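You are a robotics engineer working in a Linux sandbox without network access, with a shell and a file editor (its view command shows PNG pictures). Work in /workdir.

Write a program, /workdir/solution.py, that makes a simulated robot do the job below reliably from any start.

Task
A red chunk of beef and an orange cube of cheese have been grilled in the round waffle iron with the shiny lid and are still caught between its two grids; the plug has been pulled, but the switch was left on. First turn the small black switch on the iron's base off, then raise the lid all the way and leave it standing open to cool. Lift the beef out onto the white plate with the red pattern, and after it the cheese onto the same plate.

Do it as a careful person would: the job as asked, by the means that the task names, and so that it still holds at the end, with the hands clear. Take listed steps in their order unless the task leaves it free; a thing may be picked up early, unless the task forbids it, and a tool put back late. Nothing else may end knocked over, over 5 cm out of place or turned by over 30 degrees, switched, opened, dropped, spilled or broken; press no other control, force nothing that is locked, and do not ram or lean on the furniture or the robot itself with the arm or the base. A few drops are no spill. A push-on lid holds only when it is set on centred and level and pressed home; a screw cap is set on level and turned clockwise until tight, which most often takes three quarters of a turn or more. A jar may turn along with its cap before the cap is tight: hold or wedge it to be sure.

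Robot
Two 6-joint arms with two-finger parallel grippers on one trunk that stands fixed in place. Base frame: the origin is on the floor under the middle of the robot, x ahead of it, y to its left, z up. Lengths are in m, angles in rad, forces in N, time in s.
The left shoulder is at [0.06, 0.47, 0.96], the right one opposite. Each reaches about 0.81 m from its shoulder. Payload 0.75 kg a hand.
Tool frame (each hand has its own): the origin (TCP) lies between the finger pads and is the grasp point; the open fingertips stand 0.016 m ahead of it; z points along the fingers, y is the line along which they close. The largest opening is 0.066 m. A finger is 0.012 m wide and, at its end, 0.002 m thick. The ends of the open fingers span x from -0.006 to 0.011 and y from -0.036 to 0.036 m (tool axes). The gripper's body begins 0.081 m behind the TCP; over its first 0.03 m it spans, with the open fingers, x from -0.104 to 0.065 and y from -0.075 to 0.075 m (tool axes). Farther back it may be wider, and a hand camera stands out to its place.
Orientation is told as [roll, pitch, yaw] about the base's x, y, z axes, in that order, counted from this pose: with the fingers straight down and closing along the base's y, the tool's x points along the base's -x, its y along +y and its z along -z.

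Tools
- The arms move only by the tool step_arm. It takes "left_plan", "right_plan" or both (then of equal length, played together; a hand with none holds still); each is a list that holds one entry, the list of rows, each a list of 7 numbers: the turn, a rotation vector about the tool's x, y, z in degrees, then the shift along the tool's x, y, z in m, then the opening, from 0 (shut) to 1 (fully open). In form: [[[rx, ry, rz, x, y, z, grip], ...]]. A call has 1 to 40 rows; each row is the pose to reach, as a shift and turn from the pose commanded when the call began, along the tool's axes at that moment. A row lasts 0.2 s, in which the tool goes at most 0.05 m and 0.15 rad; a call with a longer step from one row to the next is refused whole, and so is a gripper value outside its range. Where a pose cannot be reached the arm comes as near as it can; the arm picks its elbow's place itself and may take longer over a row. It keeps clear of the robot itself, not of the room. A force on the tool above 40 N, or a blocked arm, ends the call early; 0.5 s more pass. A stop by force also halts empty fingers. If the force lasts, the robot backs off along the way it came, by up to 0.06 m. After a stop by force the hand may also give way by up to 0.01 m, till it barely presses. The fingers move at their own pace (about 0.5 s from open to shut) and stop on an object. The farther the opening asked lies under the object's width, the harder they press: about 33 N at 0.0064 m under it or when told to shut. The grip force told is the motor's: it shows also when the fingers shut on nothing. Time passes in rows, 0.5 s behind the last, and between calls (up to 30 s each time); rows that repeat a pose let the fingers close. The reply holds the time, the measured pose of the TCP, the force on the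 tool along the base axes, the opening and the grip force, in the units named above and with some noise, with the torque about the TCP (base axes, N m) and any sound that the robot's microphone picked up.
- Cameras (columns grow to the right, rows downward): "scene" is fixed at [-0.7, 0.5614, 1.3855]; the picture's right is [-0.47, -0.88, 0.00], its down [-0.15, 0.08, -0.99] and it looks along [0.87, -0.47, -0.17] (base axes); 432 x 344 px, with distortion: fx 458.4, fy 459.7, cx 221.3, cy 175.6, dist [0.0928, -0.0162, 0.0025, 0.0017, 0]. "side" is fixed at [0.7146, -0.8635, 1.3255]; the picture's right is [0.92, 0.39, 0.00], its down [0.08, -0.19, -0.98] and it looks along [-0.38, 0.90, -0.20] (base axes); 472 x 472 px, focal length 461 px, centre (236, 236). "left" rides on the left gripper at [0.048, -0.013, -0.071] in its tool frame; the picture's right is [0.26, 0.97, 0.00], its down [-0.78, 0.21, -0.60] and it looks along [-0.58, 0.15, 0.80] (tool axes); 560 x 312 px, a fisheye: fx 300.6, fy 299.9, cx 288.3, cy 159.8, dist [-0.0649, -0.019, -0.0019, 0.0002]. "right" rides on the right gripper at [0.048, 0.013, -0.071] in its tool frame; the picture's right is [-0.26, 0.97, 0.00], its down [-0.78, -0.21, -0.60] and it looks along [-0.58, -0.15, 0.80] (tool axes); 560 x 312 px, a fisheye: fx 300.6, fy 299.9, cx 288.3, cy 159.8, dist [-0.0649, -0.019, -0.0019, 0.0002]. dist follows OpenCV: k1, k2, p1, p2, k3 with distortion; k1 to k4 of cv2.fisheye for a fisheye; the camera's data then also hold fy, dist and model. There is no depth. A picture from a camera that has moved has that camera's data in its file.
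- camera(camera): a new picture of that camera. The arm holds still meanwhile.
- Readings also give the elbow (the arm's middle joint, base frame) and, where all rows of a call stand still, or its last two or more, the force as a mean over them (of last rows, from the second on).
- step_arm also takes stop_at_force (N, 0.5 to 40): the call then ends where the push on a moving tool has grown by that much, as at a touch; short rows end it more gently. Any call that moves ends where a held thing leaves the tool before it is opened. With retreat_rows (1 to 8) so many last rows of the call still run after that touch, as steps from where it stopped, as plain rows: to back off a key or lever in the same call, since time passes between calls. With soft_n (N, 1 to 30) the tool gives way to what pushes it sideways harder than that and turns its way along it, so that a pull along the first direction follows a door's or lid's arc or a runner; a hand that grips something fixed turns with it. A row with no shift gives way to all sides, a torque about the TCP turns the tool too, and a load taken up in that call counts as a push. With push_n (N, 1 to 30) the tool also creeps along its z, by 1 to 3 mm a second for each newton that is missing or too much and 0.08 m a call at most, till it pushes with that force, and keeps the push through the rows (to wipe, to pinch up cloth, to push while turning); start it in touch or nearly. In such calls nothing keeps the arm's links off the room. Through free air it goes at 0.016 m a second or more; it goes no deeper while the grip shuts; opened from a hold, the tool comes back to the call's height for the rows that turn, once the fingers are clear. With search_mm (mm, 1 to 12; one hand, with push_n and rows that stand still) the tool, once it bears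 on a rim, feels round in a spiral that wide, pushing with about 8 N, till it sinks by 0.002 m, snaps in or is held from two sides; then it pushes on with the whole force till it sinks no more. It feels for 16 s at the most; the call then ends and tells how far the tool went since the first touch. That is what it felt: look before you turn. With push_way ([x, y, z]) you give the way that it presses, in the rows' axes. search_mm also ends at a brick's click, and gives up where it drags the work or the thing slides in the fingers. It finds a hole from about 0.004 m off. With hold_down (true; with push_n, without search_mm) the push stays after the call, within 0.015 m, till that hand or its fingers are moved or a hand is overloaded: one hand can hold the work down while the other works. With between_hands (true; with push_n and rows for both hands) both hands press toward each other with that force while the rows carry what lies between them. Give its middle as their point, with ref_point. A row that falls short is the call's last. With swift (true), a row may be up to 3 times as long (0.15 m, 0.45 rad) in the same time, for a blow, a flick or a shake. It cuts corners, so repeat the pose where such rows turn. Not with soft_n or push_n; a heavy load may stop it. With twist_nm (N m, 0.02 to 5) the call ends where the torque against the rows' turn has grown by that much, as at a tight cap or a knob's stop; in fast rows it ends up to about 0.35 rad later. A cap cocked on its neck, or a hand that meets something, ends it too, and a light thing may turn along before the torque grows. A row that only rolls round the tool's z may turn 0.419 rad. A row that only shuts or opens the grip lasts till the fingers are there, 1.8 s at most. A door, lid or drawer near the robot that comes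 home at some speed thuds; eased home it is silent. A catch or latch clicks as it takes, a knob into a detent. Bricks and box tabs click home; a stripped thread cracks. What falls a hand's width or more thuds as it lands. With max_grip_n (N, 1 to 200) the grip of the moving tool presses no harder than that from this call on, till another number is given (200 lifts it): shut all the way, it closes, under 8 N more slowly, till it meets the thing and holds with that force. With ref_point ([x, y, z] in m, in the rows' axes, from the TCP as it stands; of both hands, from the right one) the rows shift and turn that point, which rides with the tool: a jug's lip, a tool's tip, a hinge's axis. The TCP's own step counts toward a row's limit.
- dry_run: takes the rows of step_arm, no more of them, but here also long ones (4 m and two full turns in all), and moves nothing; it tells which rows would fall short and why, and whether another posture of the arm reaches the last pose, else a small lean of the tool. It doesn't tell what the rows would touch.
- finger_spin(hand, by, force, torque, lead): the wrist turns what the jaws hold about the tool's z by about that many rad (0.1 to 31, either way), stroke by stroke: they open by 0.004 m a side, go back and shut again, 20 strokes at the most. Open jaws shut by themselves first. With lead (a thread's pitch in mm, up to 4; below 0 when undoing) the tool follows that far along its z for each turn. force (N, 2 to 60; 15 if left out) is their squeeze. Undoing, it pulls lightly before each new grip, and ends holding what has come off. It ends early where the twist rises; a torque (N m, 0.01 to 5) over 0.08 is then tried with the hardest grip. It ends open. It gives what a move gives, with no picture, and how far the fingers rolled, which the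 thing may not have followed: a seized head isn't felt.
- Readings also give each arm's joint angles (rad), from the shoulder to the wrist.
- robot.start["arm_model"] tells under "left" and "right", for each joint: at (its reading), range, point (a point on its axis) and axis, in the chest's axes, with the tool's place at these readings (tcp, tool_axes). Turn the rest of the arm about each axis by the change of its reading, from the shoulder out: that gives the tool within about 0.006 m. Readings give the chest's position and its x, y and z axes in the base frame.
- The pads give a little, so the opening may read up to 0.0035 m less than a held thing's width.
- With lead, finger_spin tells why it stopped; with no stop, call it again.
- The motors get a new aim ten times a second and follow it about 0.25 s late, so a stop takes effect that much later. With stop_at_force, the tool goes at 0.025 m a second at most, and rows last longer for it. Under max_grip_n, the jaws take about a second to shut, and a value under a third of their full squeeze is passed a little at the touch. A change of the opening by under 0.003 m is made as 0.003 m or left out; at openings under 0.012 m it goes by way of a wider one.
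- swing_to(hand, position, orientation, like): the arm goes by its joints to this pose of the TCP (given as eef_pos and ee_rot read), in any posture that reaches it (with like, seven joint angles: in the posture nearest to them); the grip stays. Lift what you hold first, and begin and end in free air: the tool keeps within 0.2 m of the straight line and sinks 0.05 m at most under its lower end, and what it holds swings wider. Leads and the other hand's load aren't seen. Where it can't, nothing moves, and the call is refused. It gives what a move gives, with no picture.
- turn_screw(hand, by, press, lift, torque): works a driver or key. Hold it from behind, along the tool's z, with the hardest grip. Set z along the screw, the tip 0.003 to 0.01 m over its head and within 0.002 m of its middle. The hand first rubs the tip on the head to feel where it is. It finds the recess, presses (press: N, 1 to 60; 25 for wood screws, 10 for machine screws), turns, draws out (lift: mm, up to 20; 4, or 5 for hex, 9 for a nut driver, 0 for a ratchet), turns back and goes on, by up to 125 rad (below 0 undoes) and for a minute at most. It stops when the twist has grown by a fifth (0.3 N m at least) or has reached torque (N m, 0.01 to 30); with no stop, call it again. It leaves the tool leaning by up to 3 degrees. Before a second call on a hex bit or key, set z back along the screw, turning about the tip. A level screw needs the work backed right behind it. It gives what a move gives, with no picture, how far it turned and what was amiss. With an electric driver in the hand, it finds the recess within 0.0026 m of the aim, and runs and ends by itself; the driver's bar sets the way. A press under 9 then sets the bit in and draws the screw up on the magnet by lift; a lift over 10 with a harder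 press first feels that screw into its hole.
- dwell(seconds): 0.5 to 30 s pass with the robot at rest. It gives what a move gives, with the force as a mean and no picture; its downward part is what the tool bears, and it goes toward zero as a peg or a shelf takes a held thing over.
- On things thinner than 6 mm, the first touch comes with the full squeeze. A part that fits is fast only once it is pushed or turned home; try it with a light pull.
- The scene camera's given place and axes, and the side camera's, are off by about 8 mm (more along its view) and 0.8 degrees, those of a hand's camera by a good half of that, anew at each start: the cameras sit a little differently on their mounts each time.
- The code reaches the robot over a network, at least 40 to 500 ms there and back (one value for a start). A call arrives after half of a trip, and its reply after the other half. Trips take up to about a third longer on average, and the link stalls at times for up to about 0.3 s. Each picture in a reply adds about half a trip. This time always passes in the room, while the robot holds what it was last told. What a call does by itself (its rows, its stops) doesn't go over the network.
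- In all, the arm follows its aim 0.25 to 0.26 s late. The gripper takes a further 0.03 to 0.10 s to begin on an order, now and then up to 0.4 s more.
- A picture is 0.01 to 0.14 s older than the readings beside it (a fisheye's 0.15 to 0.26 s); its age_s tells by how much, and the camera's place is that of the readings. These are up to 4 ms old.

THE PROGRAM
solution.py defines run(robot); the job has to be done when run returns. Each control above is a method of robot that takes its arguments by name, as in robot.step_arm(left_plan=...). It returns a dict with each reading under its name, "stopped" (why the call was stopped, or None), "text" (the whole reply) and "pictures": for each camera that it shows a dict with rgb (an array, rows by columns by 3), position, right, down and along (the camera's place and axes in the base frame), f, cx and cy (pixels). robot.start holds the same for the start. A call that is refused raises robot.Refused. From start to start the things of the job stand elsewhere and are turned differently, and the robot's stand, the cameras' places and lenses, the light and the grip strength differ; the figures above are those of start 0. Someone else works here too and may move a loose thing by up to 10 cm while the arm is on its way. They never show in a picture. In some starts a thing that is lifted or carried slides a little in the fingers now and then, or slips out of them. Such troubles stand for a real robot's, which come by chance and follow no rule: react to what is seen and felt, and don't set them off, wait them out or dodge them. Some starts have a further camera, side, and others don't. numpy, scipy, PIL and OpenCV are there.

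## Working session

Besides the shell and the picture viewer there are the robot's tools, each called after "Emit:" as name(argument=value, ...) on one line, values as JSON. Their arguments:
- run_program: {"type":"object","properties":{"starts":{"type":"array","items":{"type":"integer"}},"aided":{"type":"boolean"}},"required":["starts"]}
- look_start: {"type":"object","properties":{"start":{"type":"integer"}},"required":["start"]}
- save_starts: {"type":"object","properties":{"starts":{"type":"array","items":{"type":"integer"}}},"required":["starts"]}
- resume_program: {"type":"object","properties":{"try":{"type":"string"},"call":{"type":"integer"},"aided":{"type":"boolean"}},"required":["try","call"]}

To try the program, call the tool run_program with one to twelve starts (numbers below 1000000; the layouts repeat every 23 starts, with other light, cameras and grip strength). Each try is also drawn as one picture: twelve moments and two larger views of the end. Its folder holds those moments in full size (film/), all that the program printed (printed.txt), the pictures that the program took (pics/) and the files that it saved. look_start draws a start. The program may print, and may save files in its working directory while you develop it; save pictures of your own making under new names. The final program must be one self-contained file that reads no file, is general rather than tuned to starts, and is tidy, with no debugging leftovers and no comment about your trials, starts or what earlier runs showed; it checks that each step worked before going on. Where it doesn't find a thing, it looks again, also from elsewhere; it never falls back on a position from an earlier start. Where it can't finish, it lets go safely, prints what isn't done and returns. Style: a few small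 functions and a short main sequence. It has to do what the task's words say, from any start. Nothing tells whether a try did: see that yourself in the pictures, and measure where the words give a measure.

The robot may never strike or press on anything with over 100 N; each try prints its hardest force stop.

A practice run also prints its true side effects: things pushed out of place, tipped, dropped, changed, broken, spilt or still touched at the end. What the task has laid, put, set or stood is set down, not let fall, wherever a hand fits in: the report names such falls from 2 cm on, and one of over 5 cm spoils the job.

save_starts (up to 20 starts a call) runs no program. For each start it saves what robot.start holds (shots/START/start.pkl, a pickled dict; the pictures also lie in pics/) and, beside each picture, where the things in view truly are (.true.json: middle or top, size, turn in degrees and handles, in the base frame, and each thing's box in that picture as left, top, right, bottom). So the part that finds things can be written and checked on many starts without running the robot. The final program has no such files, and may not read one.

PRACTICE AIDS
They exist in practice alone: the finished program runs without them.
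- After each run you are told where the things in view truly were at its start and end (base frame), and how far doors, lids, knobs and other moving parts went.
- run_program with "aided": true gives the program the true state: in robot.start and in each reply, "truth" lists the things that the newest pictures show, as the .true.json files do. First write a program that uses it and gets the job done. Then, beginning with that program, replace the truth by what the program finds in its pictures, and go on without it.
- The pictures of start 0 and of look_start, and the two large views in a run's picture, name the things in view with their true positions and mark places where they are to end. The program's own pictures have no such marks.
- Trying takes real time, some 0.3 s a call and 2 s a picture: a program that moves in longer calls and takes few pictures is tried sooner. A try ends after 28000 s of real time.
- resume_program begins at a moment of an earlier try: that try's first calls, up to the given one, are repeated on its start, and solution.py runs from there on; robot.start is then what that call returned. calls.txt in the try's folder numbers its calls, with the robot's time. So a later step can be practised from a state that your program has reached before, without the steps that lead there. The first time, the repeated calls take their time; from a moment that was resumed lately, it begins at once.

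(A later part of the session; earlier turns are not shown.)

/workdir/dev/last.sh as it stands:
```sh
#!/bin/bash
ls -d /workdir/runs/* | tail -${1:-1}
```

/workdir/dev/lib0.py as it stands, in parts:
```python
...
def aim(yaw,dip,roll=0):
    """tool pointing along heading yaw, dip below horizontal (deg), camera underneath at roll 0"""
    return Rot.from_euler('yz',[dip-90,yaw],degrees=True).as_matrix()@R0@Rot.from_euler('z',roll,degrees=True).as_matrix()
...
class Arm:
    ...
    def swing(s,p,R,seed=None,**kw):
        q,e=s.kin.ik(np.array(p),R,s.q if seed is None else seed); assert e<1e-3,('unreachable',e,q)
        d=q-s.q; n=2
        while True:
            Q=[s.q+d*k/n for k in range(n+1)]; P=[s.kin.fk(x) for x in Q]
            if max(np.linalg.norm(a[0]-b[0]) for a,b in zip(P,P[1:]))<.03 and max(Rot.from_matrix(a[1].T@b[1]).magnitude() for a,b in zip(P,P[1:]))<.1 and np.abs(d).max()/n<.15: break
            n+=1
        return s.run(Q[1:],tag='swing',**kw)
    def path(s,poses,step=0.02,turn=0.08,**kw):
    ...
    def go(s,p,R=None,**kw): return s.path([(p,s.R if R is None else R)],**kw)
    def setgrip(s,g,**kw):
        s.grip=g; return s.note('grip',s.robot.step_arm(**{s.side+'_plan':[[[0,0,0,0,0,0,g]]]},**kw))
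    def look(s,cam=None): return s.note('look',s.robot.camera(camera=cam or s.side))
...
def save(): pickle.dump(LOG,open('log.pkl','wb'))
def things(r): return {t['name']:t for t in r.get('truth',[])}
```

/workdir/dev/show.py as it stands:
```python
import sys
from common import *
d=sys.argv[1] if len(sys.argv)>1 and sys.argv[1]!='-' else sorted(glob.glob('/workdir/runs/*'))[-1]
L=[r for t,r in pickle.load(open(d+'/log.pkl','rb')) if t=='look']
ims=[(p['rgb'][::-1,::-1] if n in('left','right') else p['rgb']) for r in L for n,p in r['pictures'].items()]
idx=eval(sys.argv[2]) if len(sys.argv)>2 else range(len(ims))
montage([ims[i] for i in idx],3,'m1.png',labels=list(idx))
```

View /workdir/dev/m1.png

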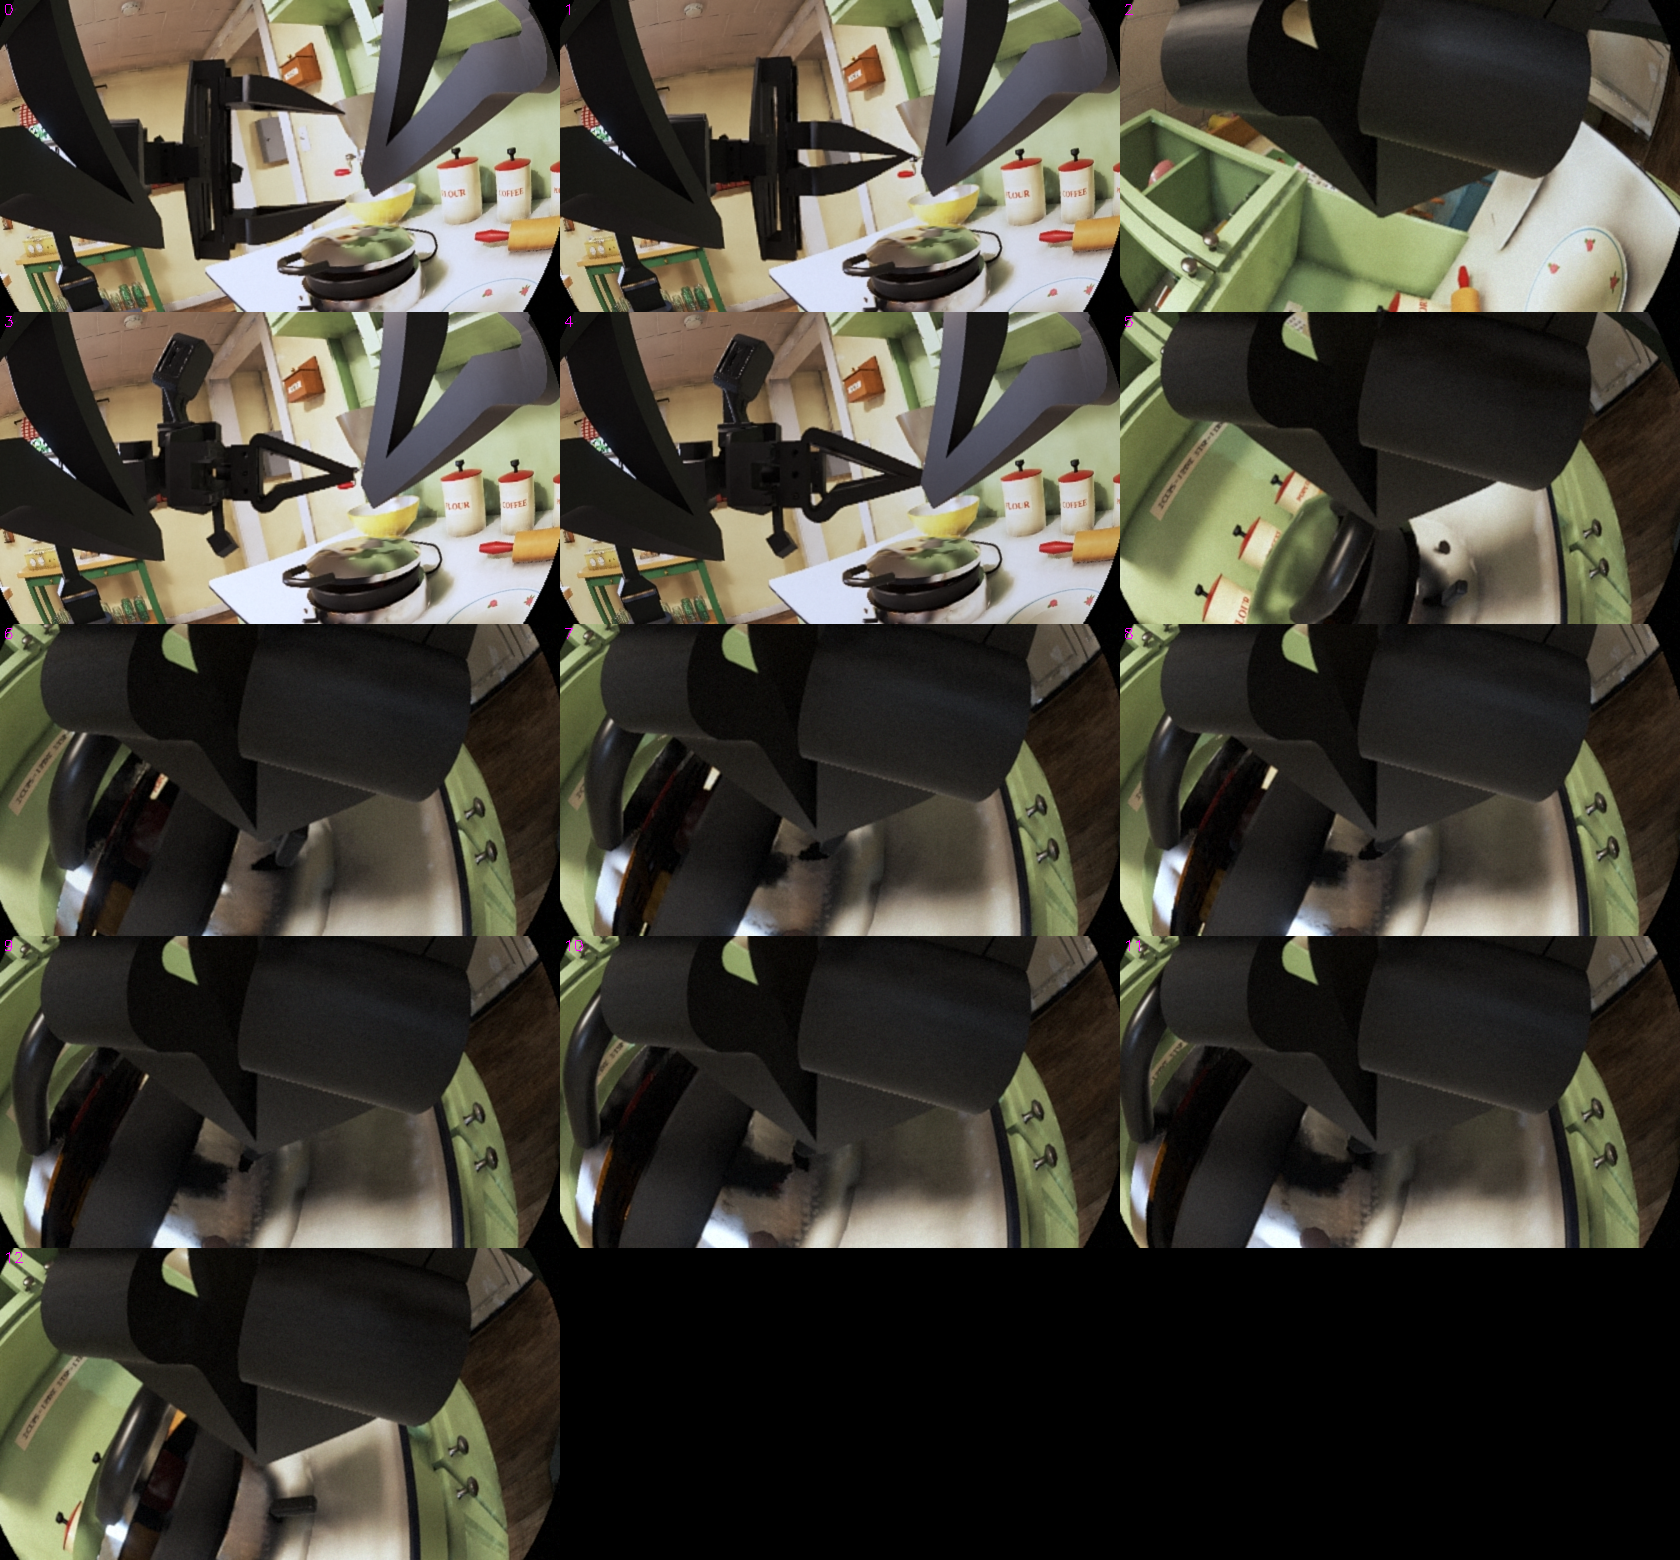

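```bash
cd /workdir/dev; cat > e4.py <<'E'
def barpose(yaw,dip,sg):
    z=aim(yaw,dip)[:,2]; y=np.cross([0,1,0],z); y/=np.linalg.norm(y)
    if y@aim(yaw,dip,90*sg)[:,1]<0: y=-y
    return np.c_[np.cross(y,z),y,z]
def run(robot):
    a=Arm(robot,'left')
    try:
        C=np.array([.55,.18,.9]); H=C+[.102,0,.077]
        def handle(deg): t=np.radians(deg+1.45); return H+.2347*np.array([-np.cos(t),0,np.sin(t)])
        a.setgrip(.7)
        R=barpose(-15,10,1); z=R[:,2]
        a.swing(handle(5.4)-z*.08,R); a.look(); a.look('side')
        a.go(handle(5.4),R); a.look()
        a.setgrip(0,max_grip_n=15); a.look()
        prev=5.4
        for deg in [15,30,45,60,75,90,100,103]:
            r=a.path([(handle(d),barpose(-15,10,1)) for d in np.linspace(prev,deg,5)[1:]],learn=False); prev=deg
            r=a.look(); r=a.look('scene');print(deg,things(r)['waffle iron lid']['now'],things(r)['waffle iron']['centre'])
        a.setgrip(.45); r=a.look('scene');print(deg,things(r)['waffle iron lid']['now'])
        a.go(a.p-z*.08); r=a.look('side');print(deg,things(r)['waffle iron lid']['now'])
        a.setgrip(1)
        T=things(r); plate=np.array(T['cake plate']['centre'])
        a.go(a.p+[-.15,0,0])
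        for name,off in [('beef chunk',[.0,.04]),('cheese cube',[-.045,-.0])]:
            f=np.array(T[name]['centre']); R=aim(0,50); z=R[:,2]
            a.swing(f-z*.15+[0,0,.02],R); a.look()
            a.go(f-z*.06+[0,0,.02],R); a.look()
            a.go(f+[0,0,.003],R); a.look()
            a.setgrip(0,max_grip_n=5); a.look()
            a.go(f+[-.02,0,.08],R); a.look()
            g=plate+[*off,.014]; R=aim(-50,48)
            a.swing(g+[0,0,.08],R); a.look()
            a.go(g,R); r=a.look(); print(things(r).get(name))
            a.setgrip(1); r=a.look(); print(things(r).get(name))
            a.go(g+[0,0,.1]-R[:,2]*.05,R); a.look()
    finally: save()
E
cat lib0.py e4.py > ../solution.py
```

```text
(no output)
```

Emit:
run_program(starts=[1], aided=true)

```text
start 1: the program crashed; ended at 71 s after 73 calls; force stops 0; side effects: cake plate is still touched; picture: runs/006_start1/film.png
truly, at the start (base frame, m): waffle iron switch middle [0.436, 0.18, 0.93], turned to 50.0 degrees (shut 0.0, open 50.0); waffle iron lid middle [0.547, 0.18, 0.996], turned to 5.4 degrees (shut 0.0, open 100.0); cake plate middle [0.542, -0.079, 0.912], turned 156.0 degrees; kitchen scale tare button middle [0.464, -0.435, 0.919], slid to -0.0 (shut 0.0, open 0.002); kitchen scale middle [0.55, -0.38, 0.909], turned -90.0 degrees; waffle iron middle [0.552, 0.18, 0.936], turned -90.0 degrees
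truly, at the end (base frame, m): waffle iron switch middle [0.437, 0.187, 0.93], turned to 49.9 degrees (shut 0.0, open 50.0); waffle iron lid middle [0.672, 0.179, 1.083], turned to 95.6 degrees (shut 0.0, open 100.0); beef chunk middle [0.561, -0.053, 0.92], turned 20.0 degrees; cake plate middle [0.539, -0.074, 0.912], turned 153.0 degrees; cheese cube middle [0.498, -0.074, 0.924], turned 42.0 degrees; baking right drawer middle [0.598, -0.229, 0.772], slid to 0.0 (shut 0.0, open 0.345); waffle iron middle [0.553, 0.183, 0.936], turned -92.0 degrees; rolling pin middle [0.76, -0.15, 0.928], turned 92.0 degrees; kitchen scale tare button middle [0.464, -0.435, 0.919], slid to -0.0 (shut 0.0, open 0.002); kitchen scale middle [0.55, -0.38, 0.909], turned -90.0 degrees; waffle iron cord middle [0.759, 0.235, 0.911]; popcorn canister middle [0.93, -0.15, 0.95], turned -90.0 degrees; coffee canister middle [0.93, 0.015, 0.96], turned -90.0 degrees; popcorn lid middle [0.93, -0.15, 1.016], turned 90.0 degrees; baking left drawer middle [0.598, 0.329, 0.772], slid to 0.0 (shut 0.0, open 0.345); coffee lid middle [0.93, 0.015, 1.036], turned 90.0 degrees
truly, parts that move: waffle iron switch turns from 0 (shut) to 50 (open) degrees: 50 at the start, 49.9 to 50 on the way, 49.9 at the end; waffle iron lid turns from 0 (shut) to 100 (open) degrees: 5.4 at the start, 4.8 to 100 on the way, 95.6 at the end; kitchen scale tare button slides from 0 (shut) to 2 (open) mm: -0 at the start, -0 to -0 on the way, -0 at the end; baking left drawer slides from 0 (shut) to 345 (open) mm: 0 at the start, 0 to 0 on the way, 0 at the end; baking right drawer slides from 0 (shut) to 345 (open) mm: 0 at the start, 0 to 0 on the way, 0 at the end
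 -8. -5.  1.  1.]  
move [0.515 0.214 1.03 ] err [ 1.8 -1.   0. ] F [-11.   8.  -3.] w 0.0659 0.0 q [ 0.66  0.21  1.56 -0.55  0.86  0.92] dq [ 4. -1.  9. -4.  7.  4.]  
move [0.551 0.214 0.97 ] err [-0.6 -0.5  2.9] F [-13.   8.   1.] w 0.0655 0.0 q [ 0.61  0.35  1.55 -0.59  0.72  0.95] dq [ 5. -8. 10.  2.  6. -6.]  
grip [0.554 0.215 0.97 ]  F [-10.   7.  -0.] w 0.0356 6.6 q [ 0.61  0.36  1.54 -0.59  0.72  0.96] dq [ 2. -1.  2. -4.  4.  4.]  
move [0.532 0.215 1.04 ] err [ 0.3  0.4 -4.3] F [ 0.  0. -8.] w 0.0353 6.4 q [ 0.64  0.25  1.47 -0.51  0.9   0.85] dq [  0.  32.  18. -14.  -9.  15.]  
swing [ 0.498 -0.081  1.002] err [ 0.7 -1.6 -4.4] F [-16.  20.  -5.] w 0.0353 6.1 q [ 0.9   0.95  0.41 -0.02  1.07  0.02] dq [  0.  30. -41. -12.  25.   2.]  
move [ 0.497 -0.077  0.931] err [0.4 2.  4.9] F [ 16. -20.   9.] w 0.0353 6.1 q [ 0.9   0.86  0.83 -0.04  0.71  0.06] dq [ -0.   9. -11.  -6.  -2.   5.]  
{'name': 'cheese cube', 'centre': [0.499, -0.077, 0.929], 'size': [0.036, 0.03, 0.028], 'yaw': 40.0, 'tilt': 10, 'foot_top_z': [0.913, 0.946]}
grip [ 0.501 -0.074  0.933]  F [-0.  4.  0.] w 0.0659 0.1 q [ 0.9   0.86  0.83 -0.05  0.7   0.07] dq [ -6.   7. -11. -13.  -5.   7.]  
{'name': 'cheese cube', 'centre': [0.498, -0.074, 0.924], 'size': [0.036, 0.03, 0.028], 'yaw': 42.0, 'tilt': 21, 'foot_top_z': [0.905, 0.944]}
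Traceback (most recent call last):
  File "solution.py", line 146, in run
    a.go(g+[0,0,.1]-R[:,2]*.05,R); a.look()
    ~~~~^^^^^^^^^^^^^^^^^^^^^^^^^
  File "solution.py", line 97, in go
    def go(s,p,R=None,**kw): return s.path([(p,s.R if R is None else R)],**kw)
                                    ~~~~~~^^^^^^^^^^^^^^^^^^^^^^^^^^^^^^^^^^^^
  File "solution.py", line 96, in path
    return s.run(Q,**kw)
           ~~~~~^^^^^^^^
  File "solution.py", line 76, in run
    r=s.joints(Q[k:k+40],**kw)
  File "solution.py", line 64, in joints
    q0=s.q; r=s.robot.step_arm(**{s.side+'_plan':[rows]},**kw); s.qc=cmd[-1]; s.way=way
              ~~~~~~~~~~~~~~~~^^^^^^^^^^^^^^^^^^^^^^^^^^^^^^^^
Refused: row 1 steps farther than a row can; nothing moved
```

```bash
cd /workdir/dev; head -32 $(./last.sh)/printed.txt | cut -c1-200; python3 show.py - "[0,2,3,8,9,14,15,18,19,20,21]"
```

```text
grip [0.3   0.47  1.158]  F [-0.  2. -1.] w 0.0461 0.2 q [-0.   -0.34  1.58 -0.    1.9  -0.  ] dq [-0.  0. -0.  0. -0.  2.]  
swing [0.344 0.201 1.021] err [0.7 0.5 2.1] F [ 0. -2.  6.] w 0.0461 0.0 q [ 1.17 -0.11  2.46 -1.94  1.    0.88] dq [-2.  1. -5.  4. 16. -1.]  
move [0.418 0.179 1.007] err [-1.  -0.9  2.3] F [-9.  9.  2.] w 0.0461 0.0 q [ 0.96  0.07  2.29 -2.15  0.86  0.98] dq [  7.  -5.  12.  11.  11. -10.]  
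grip [0.42  0.178 1.009]  F [-6.  6.  4.] w 0.0115 14.3 q [ 0.95  0.08  2.28 -2.16  0.85  0.97] dq [  2.  -2.   4.   2.   7. -20.]  
move [0.426 0.179 1.038] err [-0.6 -1.  -5.3] F [ -2.  -4. -16.] w 0.0112 14.2 q [ 0.93  0.    2.23 -2.06  0.76  0.83] dq [ 7. 36. 13.  8.  2.  4.]  
15 12.2 [0.552, 0.18, 0.936]
move [0.453 0.18  1.098] err [ 1.   0.3 -1.8] F [ -3.   1. -12.] w 0.0122 16.3 q [ 0.87 -0.06  2.07 -1.89  0.63  0.58] dq [ 4. 33.  9. 12.  5. 12.]  
30 28.3 [0.552, 0.18, 0.936]
move [0.491 0.181 1.144] err [ 0.6  1.1 -2.6] F [-14.  10.  -4.] w 0.0133 16.6 q [ 0.78 -0.03  1.88 -1.7   0.51  0.31] dq [ 3. -4. 17.  1.  7. 25.]  
45 43.1 [0.552, 0.18, 0.936]
move [0.542 0.181 1.181] err [ 1.7  0.8 -2.4] F [-12.   9.  -4.] w 0.014 17.1 q [ 0.69  0.07  1.64 -1.43  0.43 -0.  ] dq [ 3.  0. 12.  1. 10. 27.]  
60 58.3 [0.552, 0.18, 0.936]
move [0.598 0.179 1.202] err [ 1.2 -0.6 -2.9] F [-14.  12.  -6.] w 0.0148 16.5 q [ 0.6   0.22  1.36 -1.1   0.37 -0.37] dq [ 5.  0. 14. -3.  4. 28.]  
75 73.3 [0.552, 0.18, 0.936]
move [0.658 0.178 1.209] err [-0.4 -2.3 -2.9] F [-20.  10.  -9.] w 0.0151 16.5 q [ 0.54  0.42  1.04 -0.76  0.4  -0.74] dq [ 12.  -1.  15. -13.   5.  34.]  
90 87.9 [0.552, 0.18, 0.936]
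move [0.699 0.176 1.205] err [ 0.1 -3.6 -2.4] F [-24.  11. -10.] w 0.0151 15.8 q [ 0.5   0.59  0.76 -0.55  0.46 -0.97] dq [13.  4.  4. -5.  6. 26.]  
100 97.9 [0.552, 0.18, 0.936]
move [0.709 0.175 1.203] err [-1.2 -5.3 -1.3] F [-30.  14. -12.] w 0.0151 15.0 q [ 0.49  0.65  0.66 -0.48  0.49 -1.04] dq [16.  4.  0. -2.  9. 17.]  
103 100.0 [0.553, 0.183, 0.936]
grip [0.709 0.174 1.203]  F [-1.  1. -0.] w 0.0292 0.1 q [ 0.49  0.66  0.66 -0.49  0.49 -1.01] dq [17.  5. -2. -7. 14. 45.]  
103 100.0
move [0.635 0.193 1.215] err [ 2.2 -2.2 -1.9] F [ 17. -13.   5.] w 0.0292 0.0 q [ 0.53  0.31  1.19 -0.82  0.37 -0.66] dq [  0.  41. -14.  -2.  11.  -4.]  
103 95.4
grip [0.635 0.193 1.214]  F [-2.  2. -2.] w 0.0659 0.0 q [ 0.53  0.31  1.19 -0.82  0.37 -0.67] dq [  1.  40. -12.   6.  14. -11.]  
move [0.482 0.194 1.216] err [-2.3  1.3  2.6] F [ 11. -10.   5.] w 0.0659 0.0 q [ 0.77 -0.12  1.73 -1.29  0.52 -0.14] dq [ 3. 32. -9. -4.  5. -1.]  
swing [0.456 0.15  1.096] err [ 2.  -1.2 -4.1] F [-10.  14.  -8.] w 0.0659 0.0 q [ 0.87  0.2   1.35 -0.56  1.17  0.98] dq [ 0. -0.  9. -9. -1. -3.]  
move [0.513 0.153 1.032] err [0.9 1.6 1.3] F [-13.  11.  -4.] w 0.0659 0.0 q [ 0.77  0.35  1.35 -0.57  1.    0.99] dq [ 6.  1.  1. -1. 18.  1.]  
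move [0.551 0.151 0.97 ] err [-0.1 -0.3  2.2] F [-16.  12.   1.] w 0.0659 0.0 q [ 0.72  0.48  1.34 -0.6   0.85  1.02] dq [ 7. -1. -2. -2. 23. -3.]  
grip [0.554 0.15  0.97 ]  F [-12.  10.  -0.] w 0.0439 4.6 q [ 0.72  0.49  1.34 -0.6   0.84  1.02] dq [ 2.  3. -4. -2.  8. -0.]  
move [0.53  0.152 1.04 ] err [-0.5  0.7 -4.6] F [ 0.  1. -9.] w 0.0439 4.8 q [ 0.75  0.39  1.25 -0.54  1.03  0.92] dq [ 0. 41.  8. -9.  0.  7.]  
swing [ 0.544 -0.038  1.002] err [ 1.9  0.5 -3.5] F [-11.  12.  -2.] w 0.0439 4.7 q [ 0.8   0.92  0.46  0.05  1.04 -0.09] dq [ -1.  12.  -8. -12.  14.   6.]  
```

View /workdir/dev/m1.png

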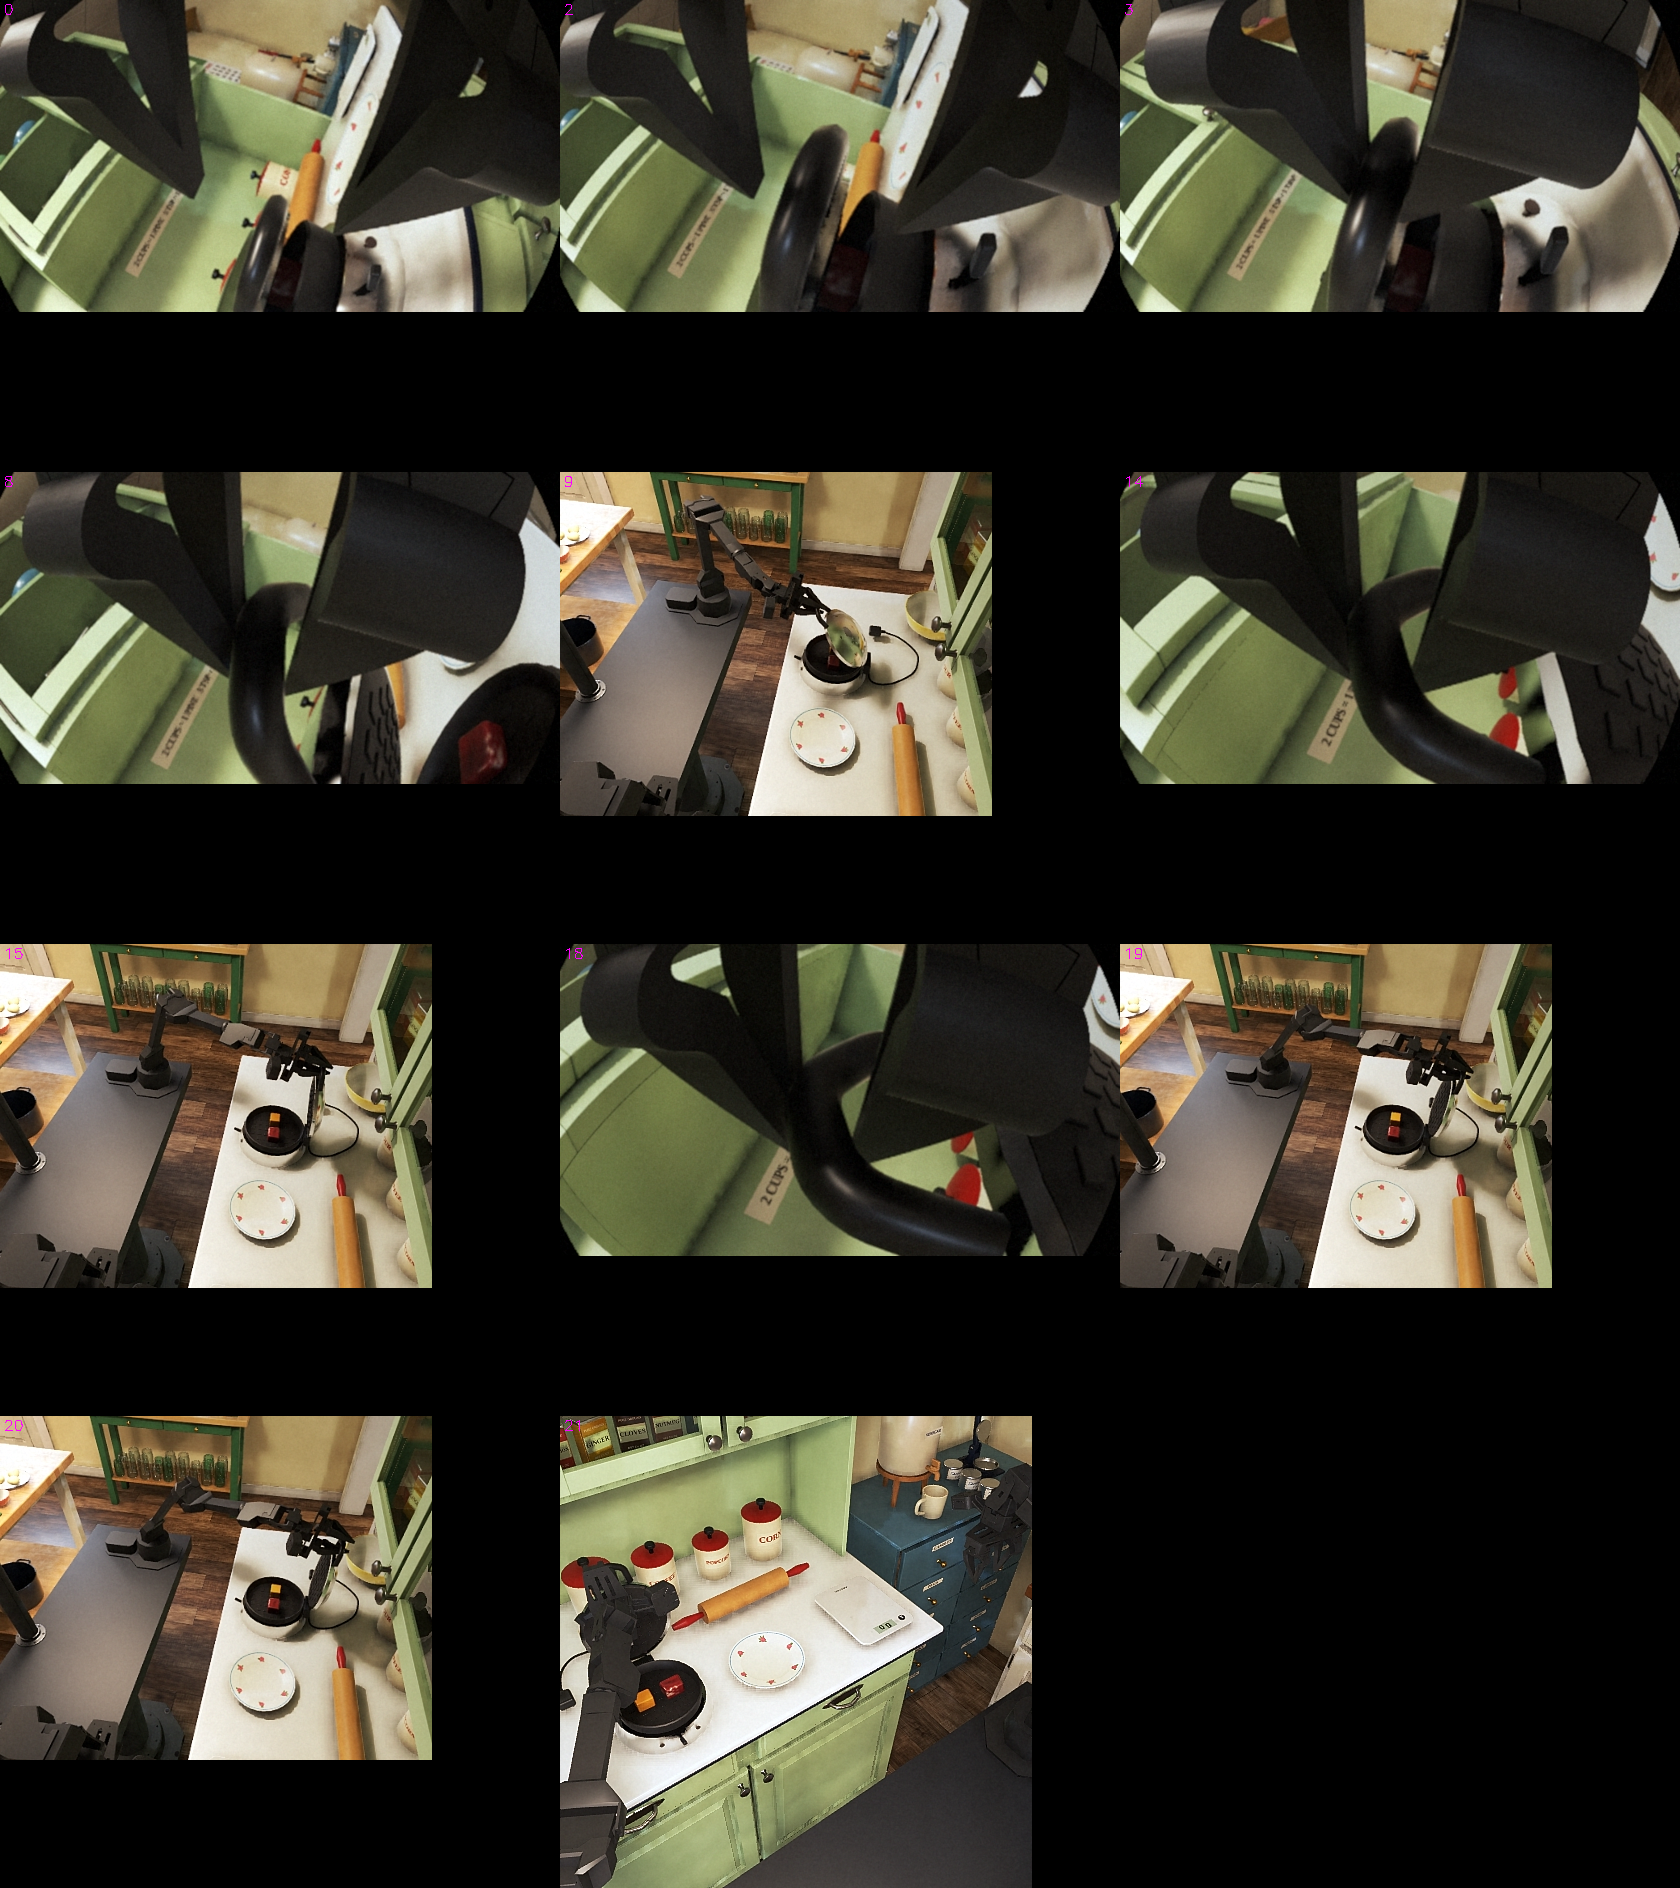

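```bash
cd /workdir/dev; sed -n 33,40p $(./last.sh)/printed.txt | cut -c1-200; python3 show.py - "range(22,37)"
```

```text
move [ 0.542 -0.039  0.926] err [ 0.1 -0.4  0.2] F [ 4. -4.  6.] w 0.0439 4.4 q [ 0.8   0.88  0.8   0.07  0.73 -0.11] dq [ -1.  11. -21. -13.  15.   2.]  
{'name': 'beef chunk', 'centre': [0.544, -0.039, 0.928], 'size': [0.045, 0.035, 0.03], 'yaw': 38.0, 'tilt': 14, 'foot_top_z': [0.909, 0.947]}
grip [ 0.54  -0.041  0.926]  F [-4.  3. -2.] w 0.0659 0.1 q [ 0.8   0.88  0.8   0.07  0.73 -0.11] dq [  3.  10. -18. -11.  13.   1.]  
{'name': 'beef chunk', 'centre': [0.545, -0.041, 0.92], 'size': [0.045, 0.035, 0.03], 'yaw': 34.0, 'tilt': 0, 'foot_top_z': [0.905, 0.935]}
move [ 0.52  -0.011  1.057] err [ 0.   2.8 -5.7] F [-1. -0. -8.] w 0.0659 0.1 q [ 0.79  0.71  0.66  0.06  1.06 -0.09] dq [ 3. 49.  5. -5.  1. -4.]  
swing [0.452 0.216 1.104] err [-3.8  1.   5.2] F [ 12. -11.   6.] w 0.0659 0.1 q [ 0.77  0.02  1.56 -0.53  1.07  0.91] dq [ 7. 31. -8. -5.  1.  1.]  
move [0.515 0.214 1.03 ] err [ 1.8 -1.   0. ] F [-11.   8.  -3.] w 0.0659 0.0 q [ 0.66  0.21  1.56 -0.55  0.86  0.92] dq [ 4. -1.  9. -4.  7.  4.]  
move [0.551 0.214 0.97 ] err [-0.6 -0.5  2.9] F [-13.   8.   1.] w 0.0655 0.0 q [ 0.61  0.35  1.55 -0.59  0.72  0.95] dq [ 5. -8. 10.  2.  6. -6.]  
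```

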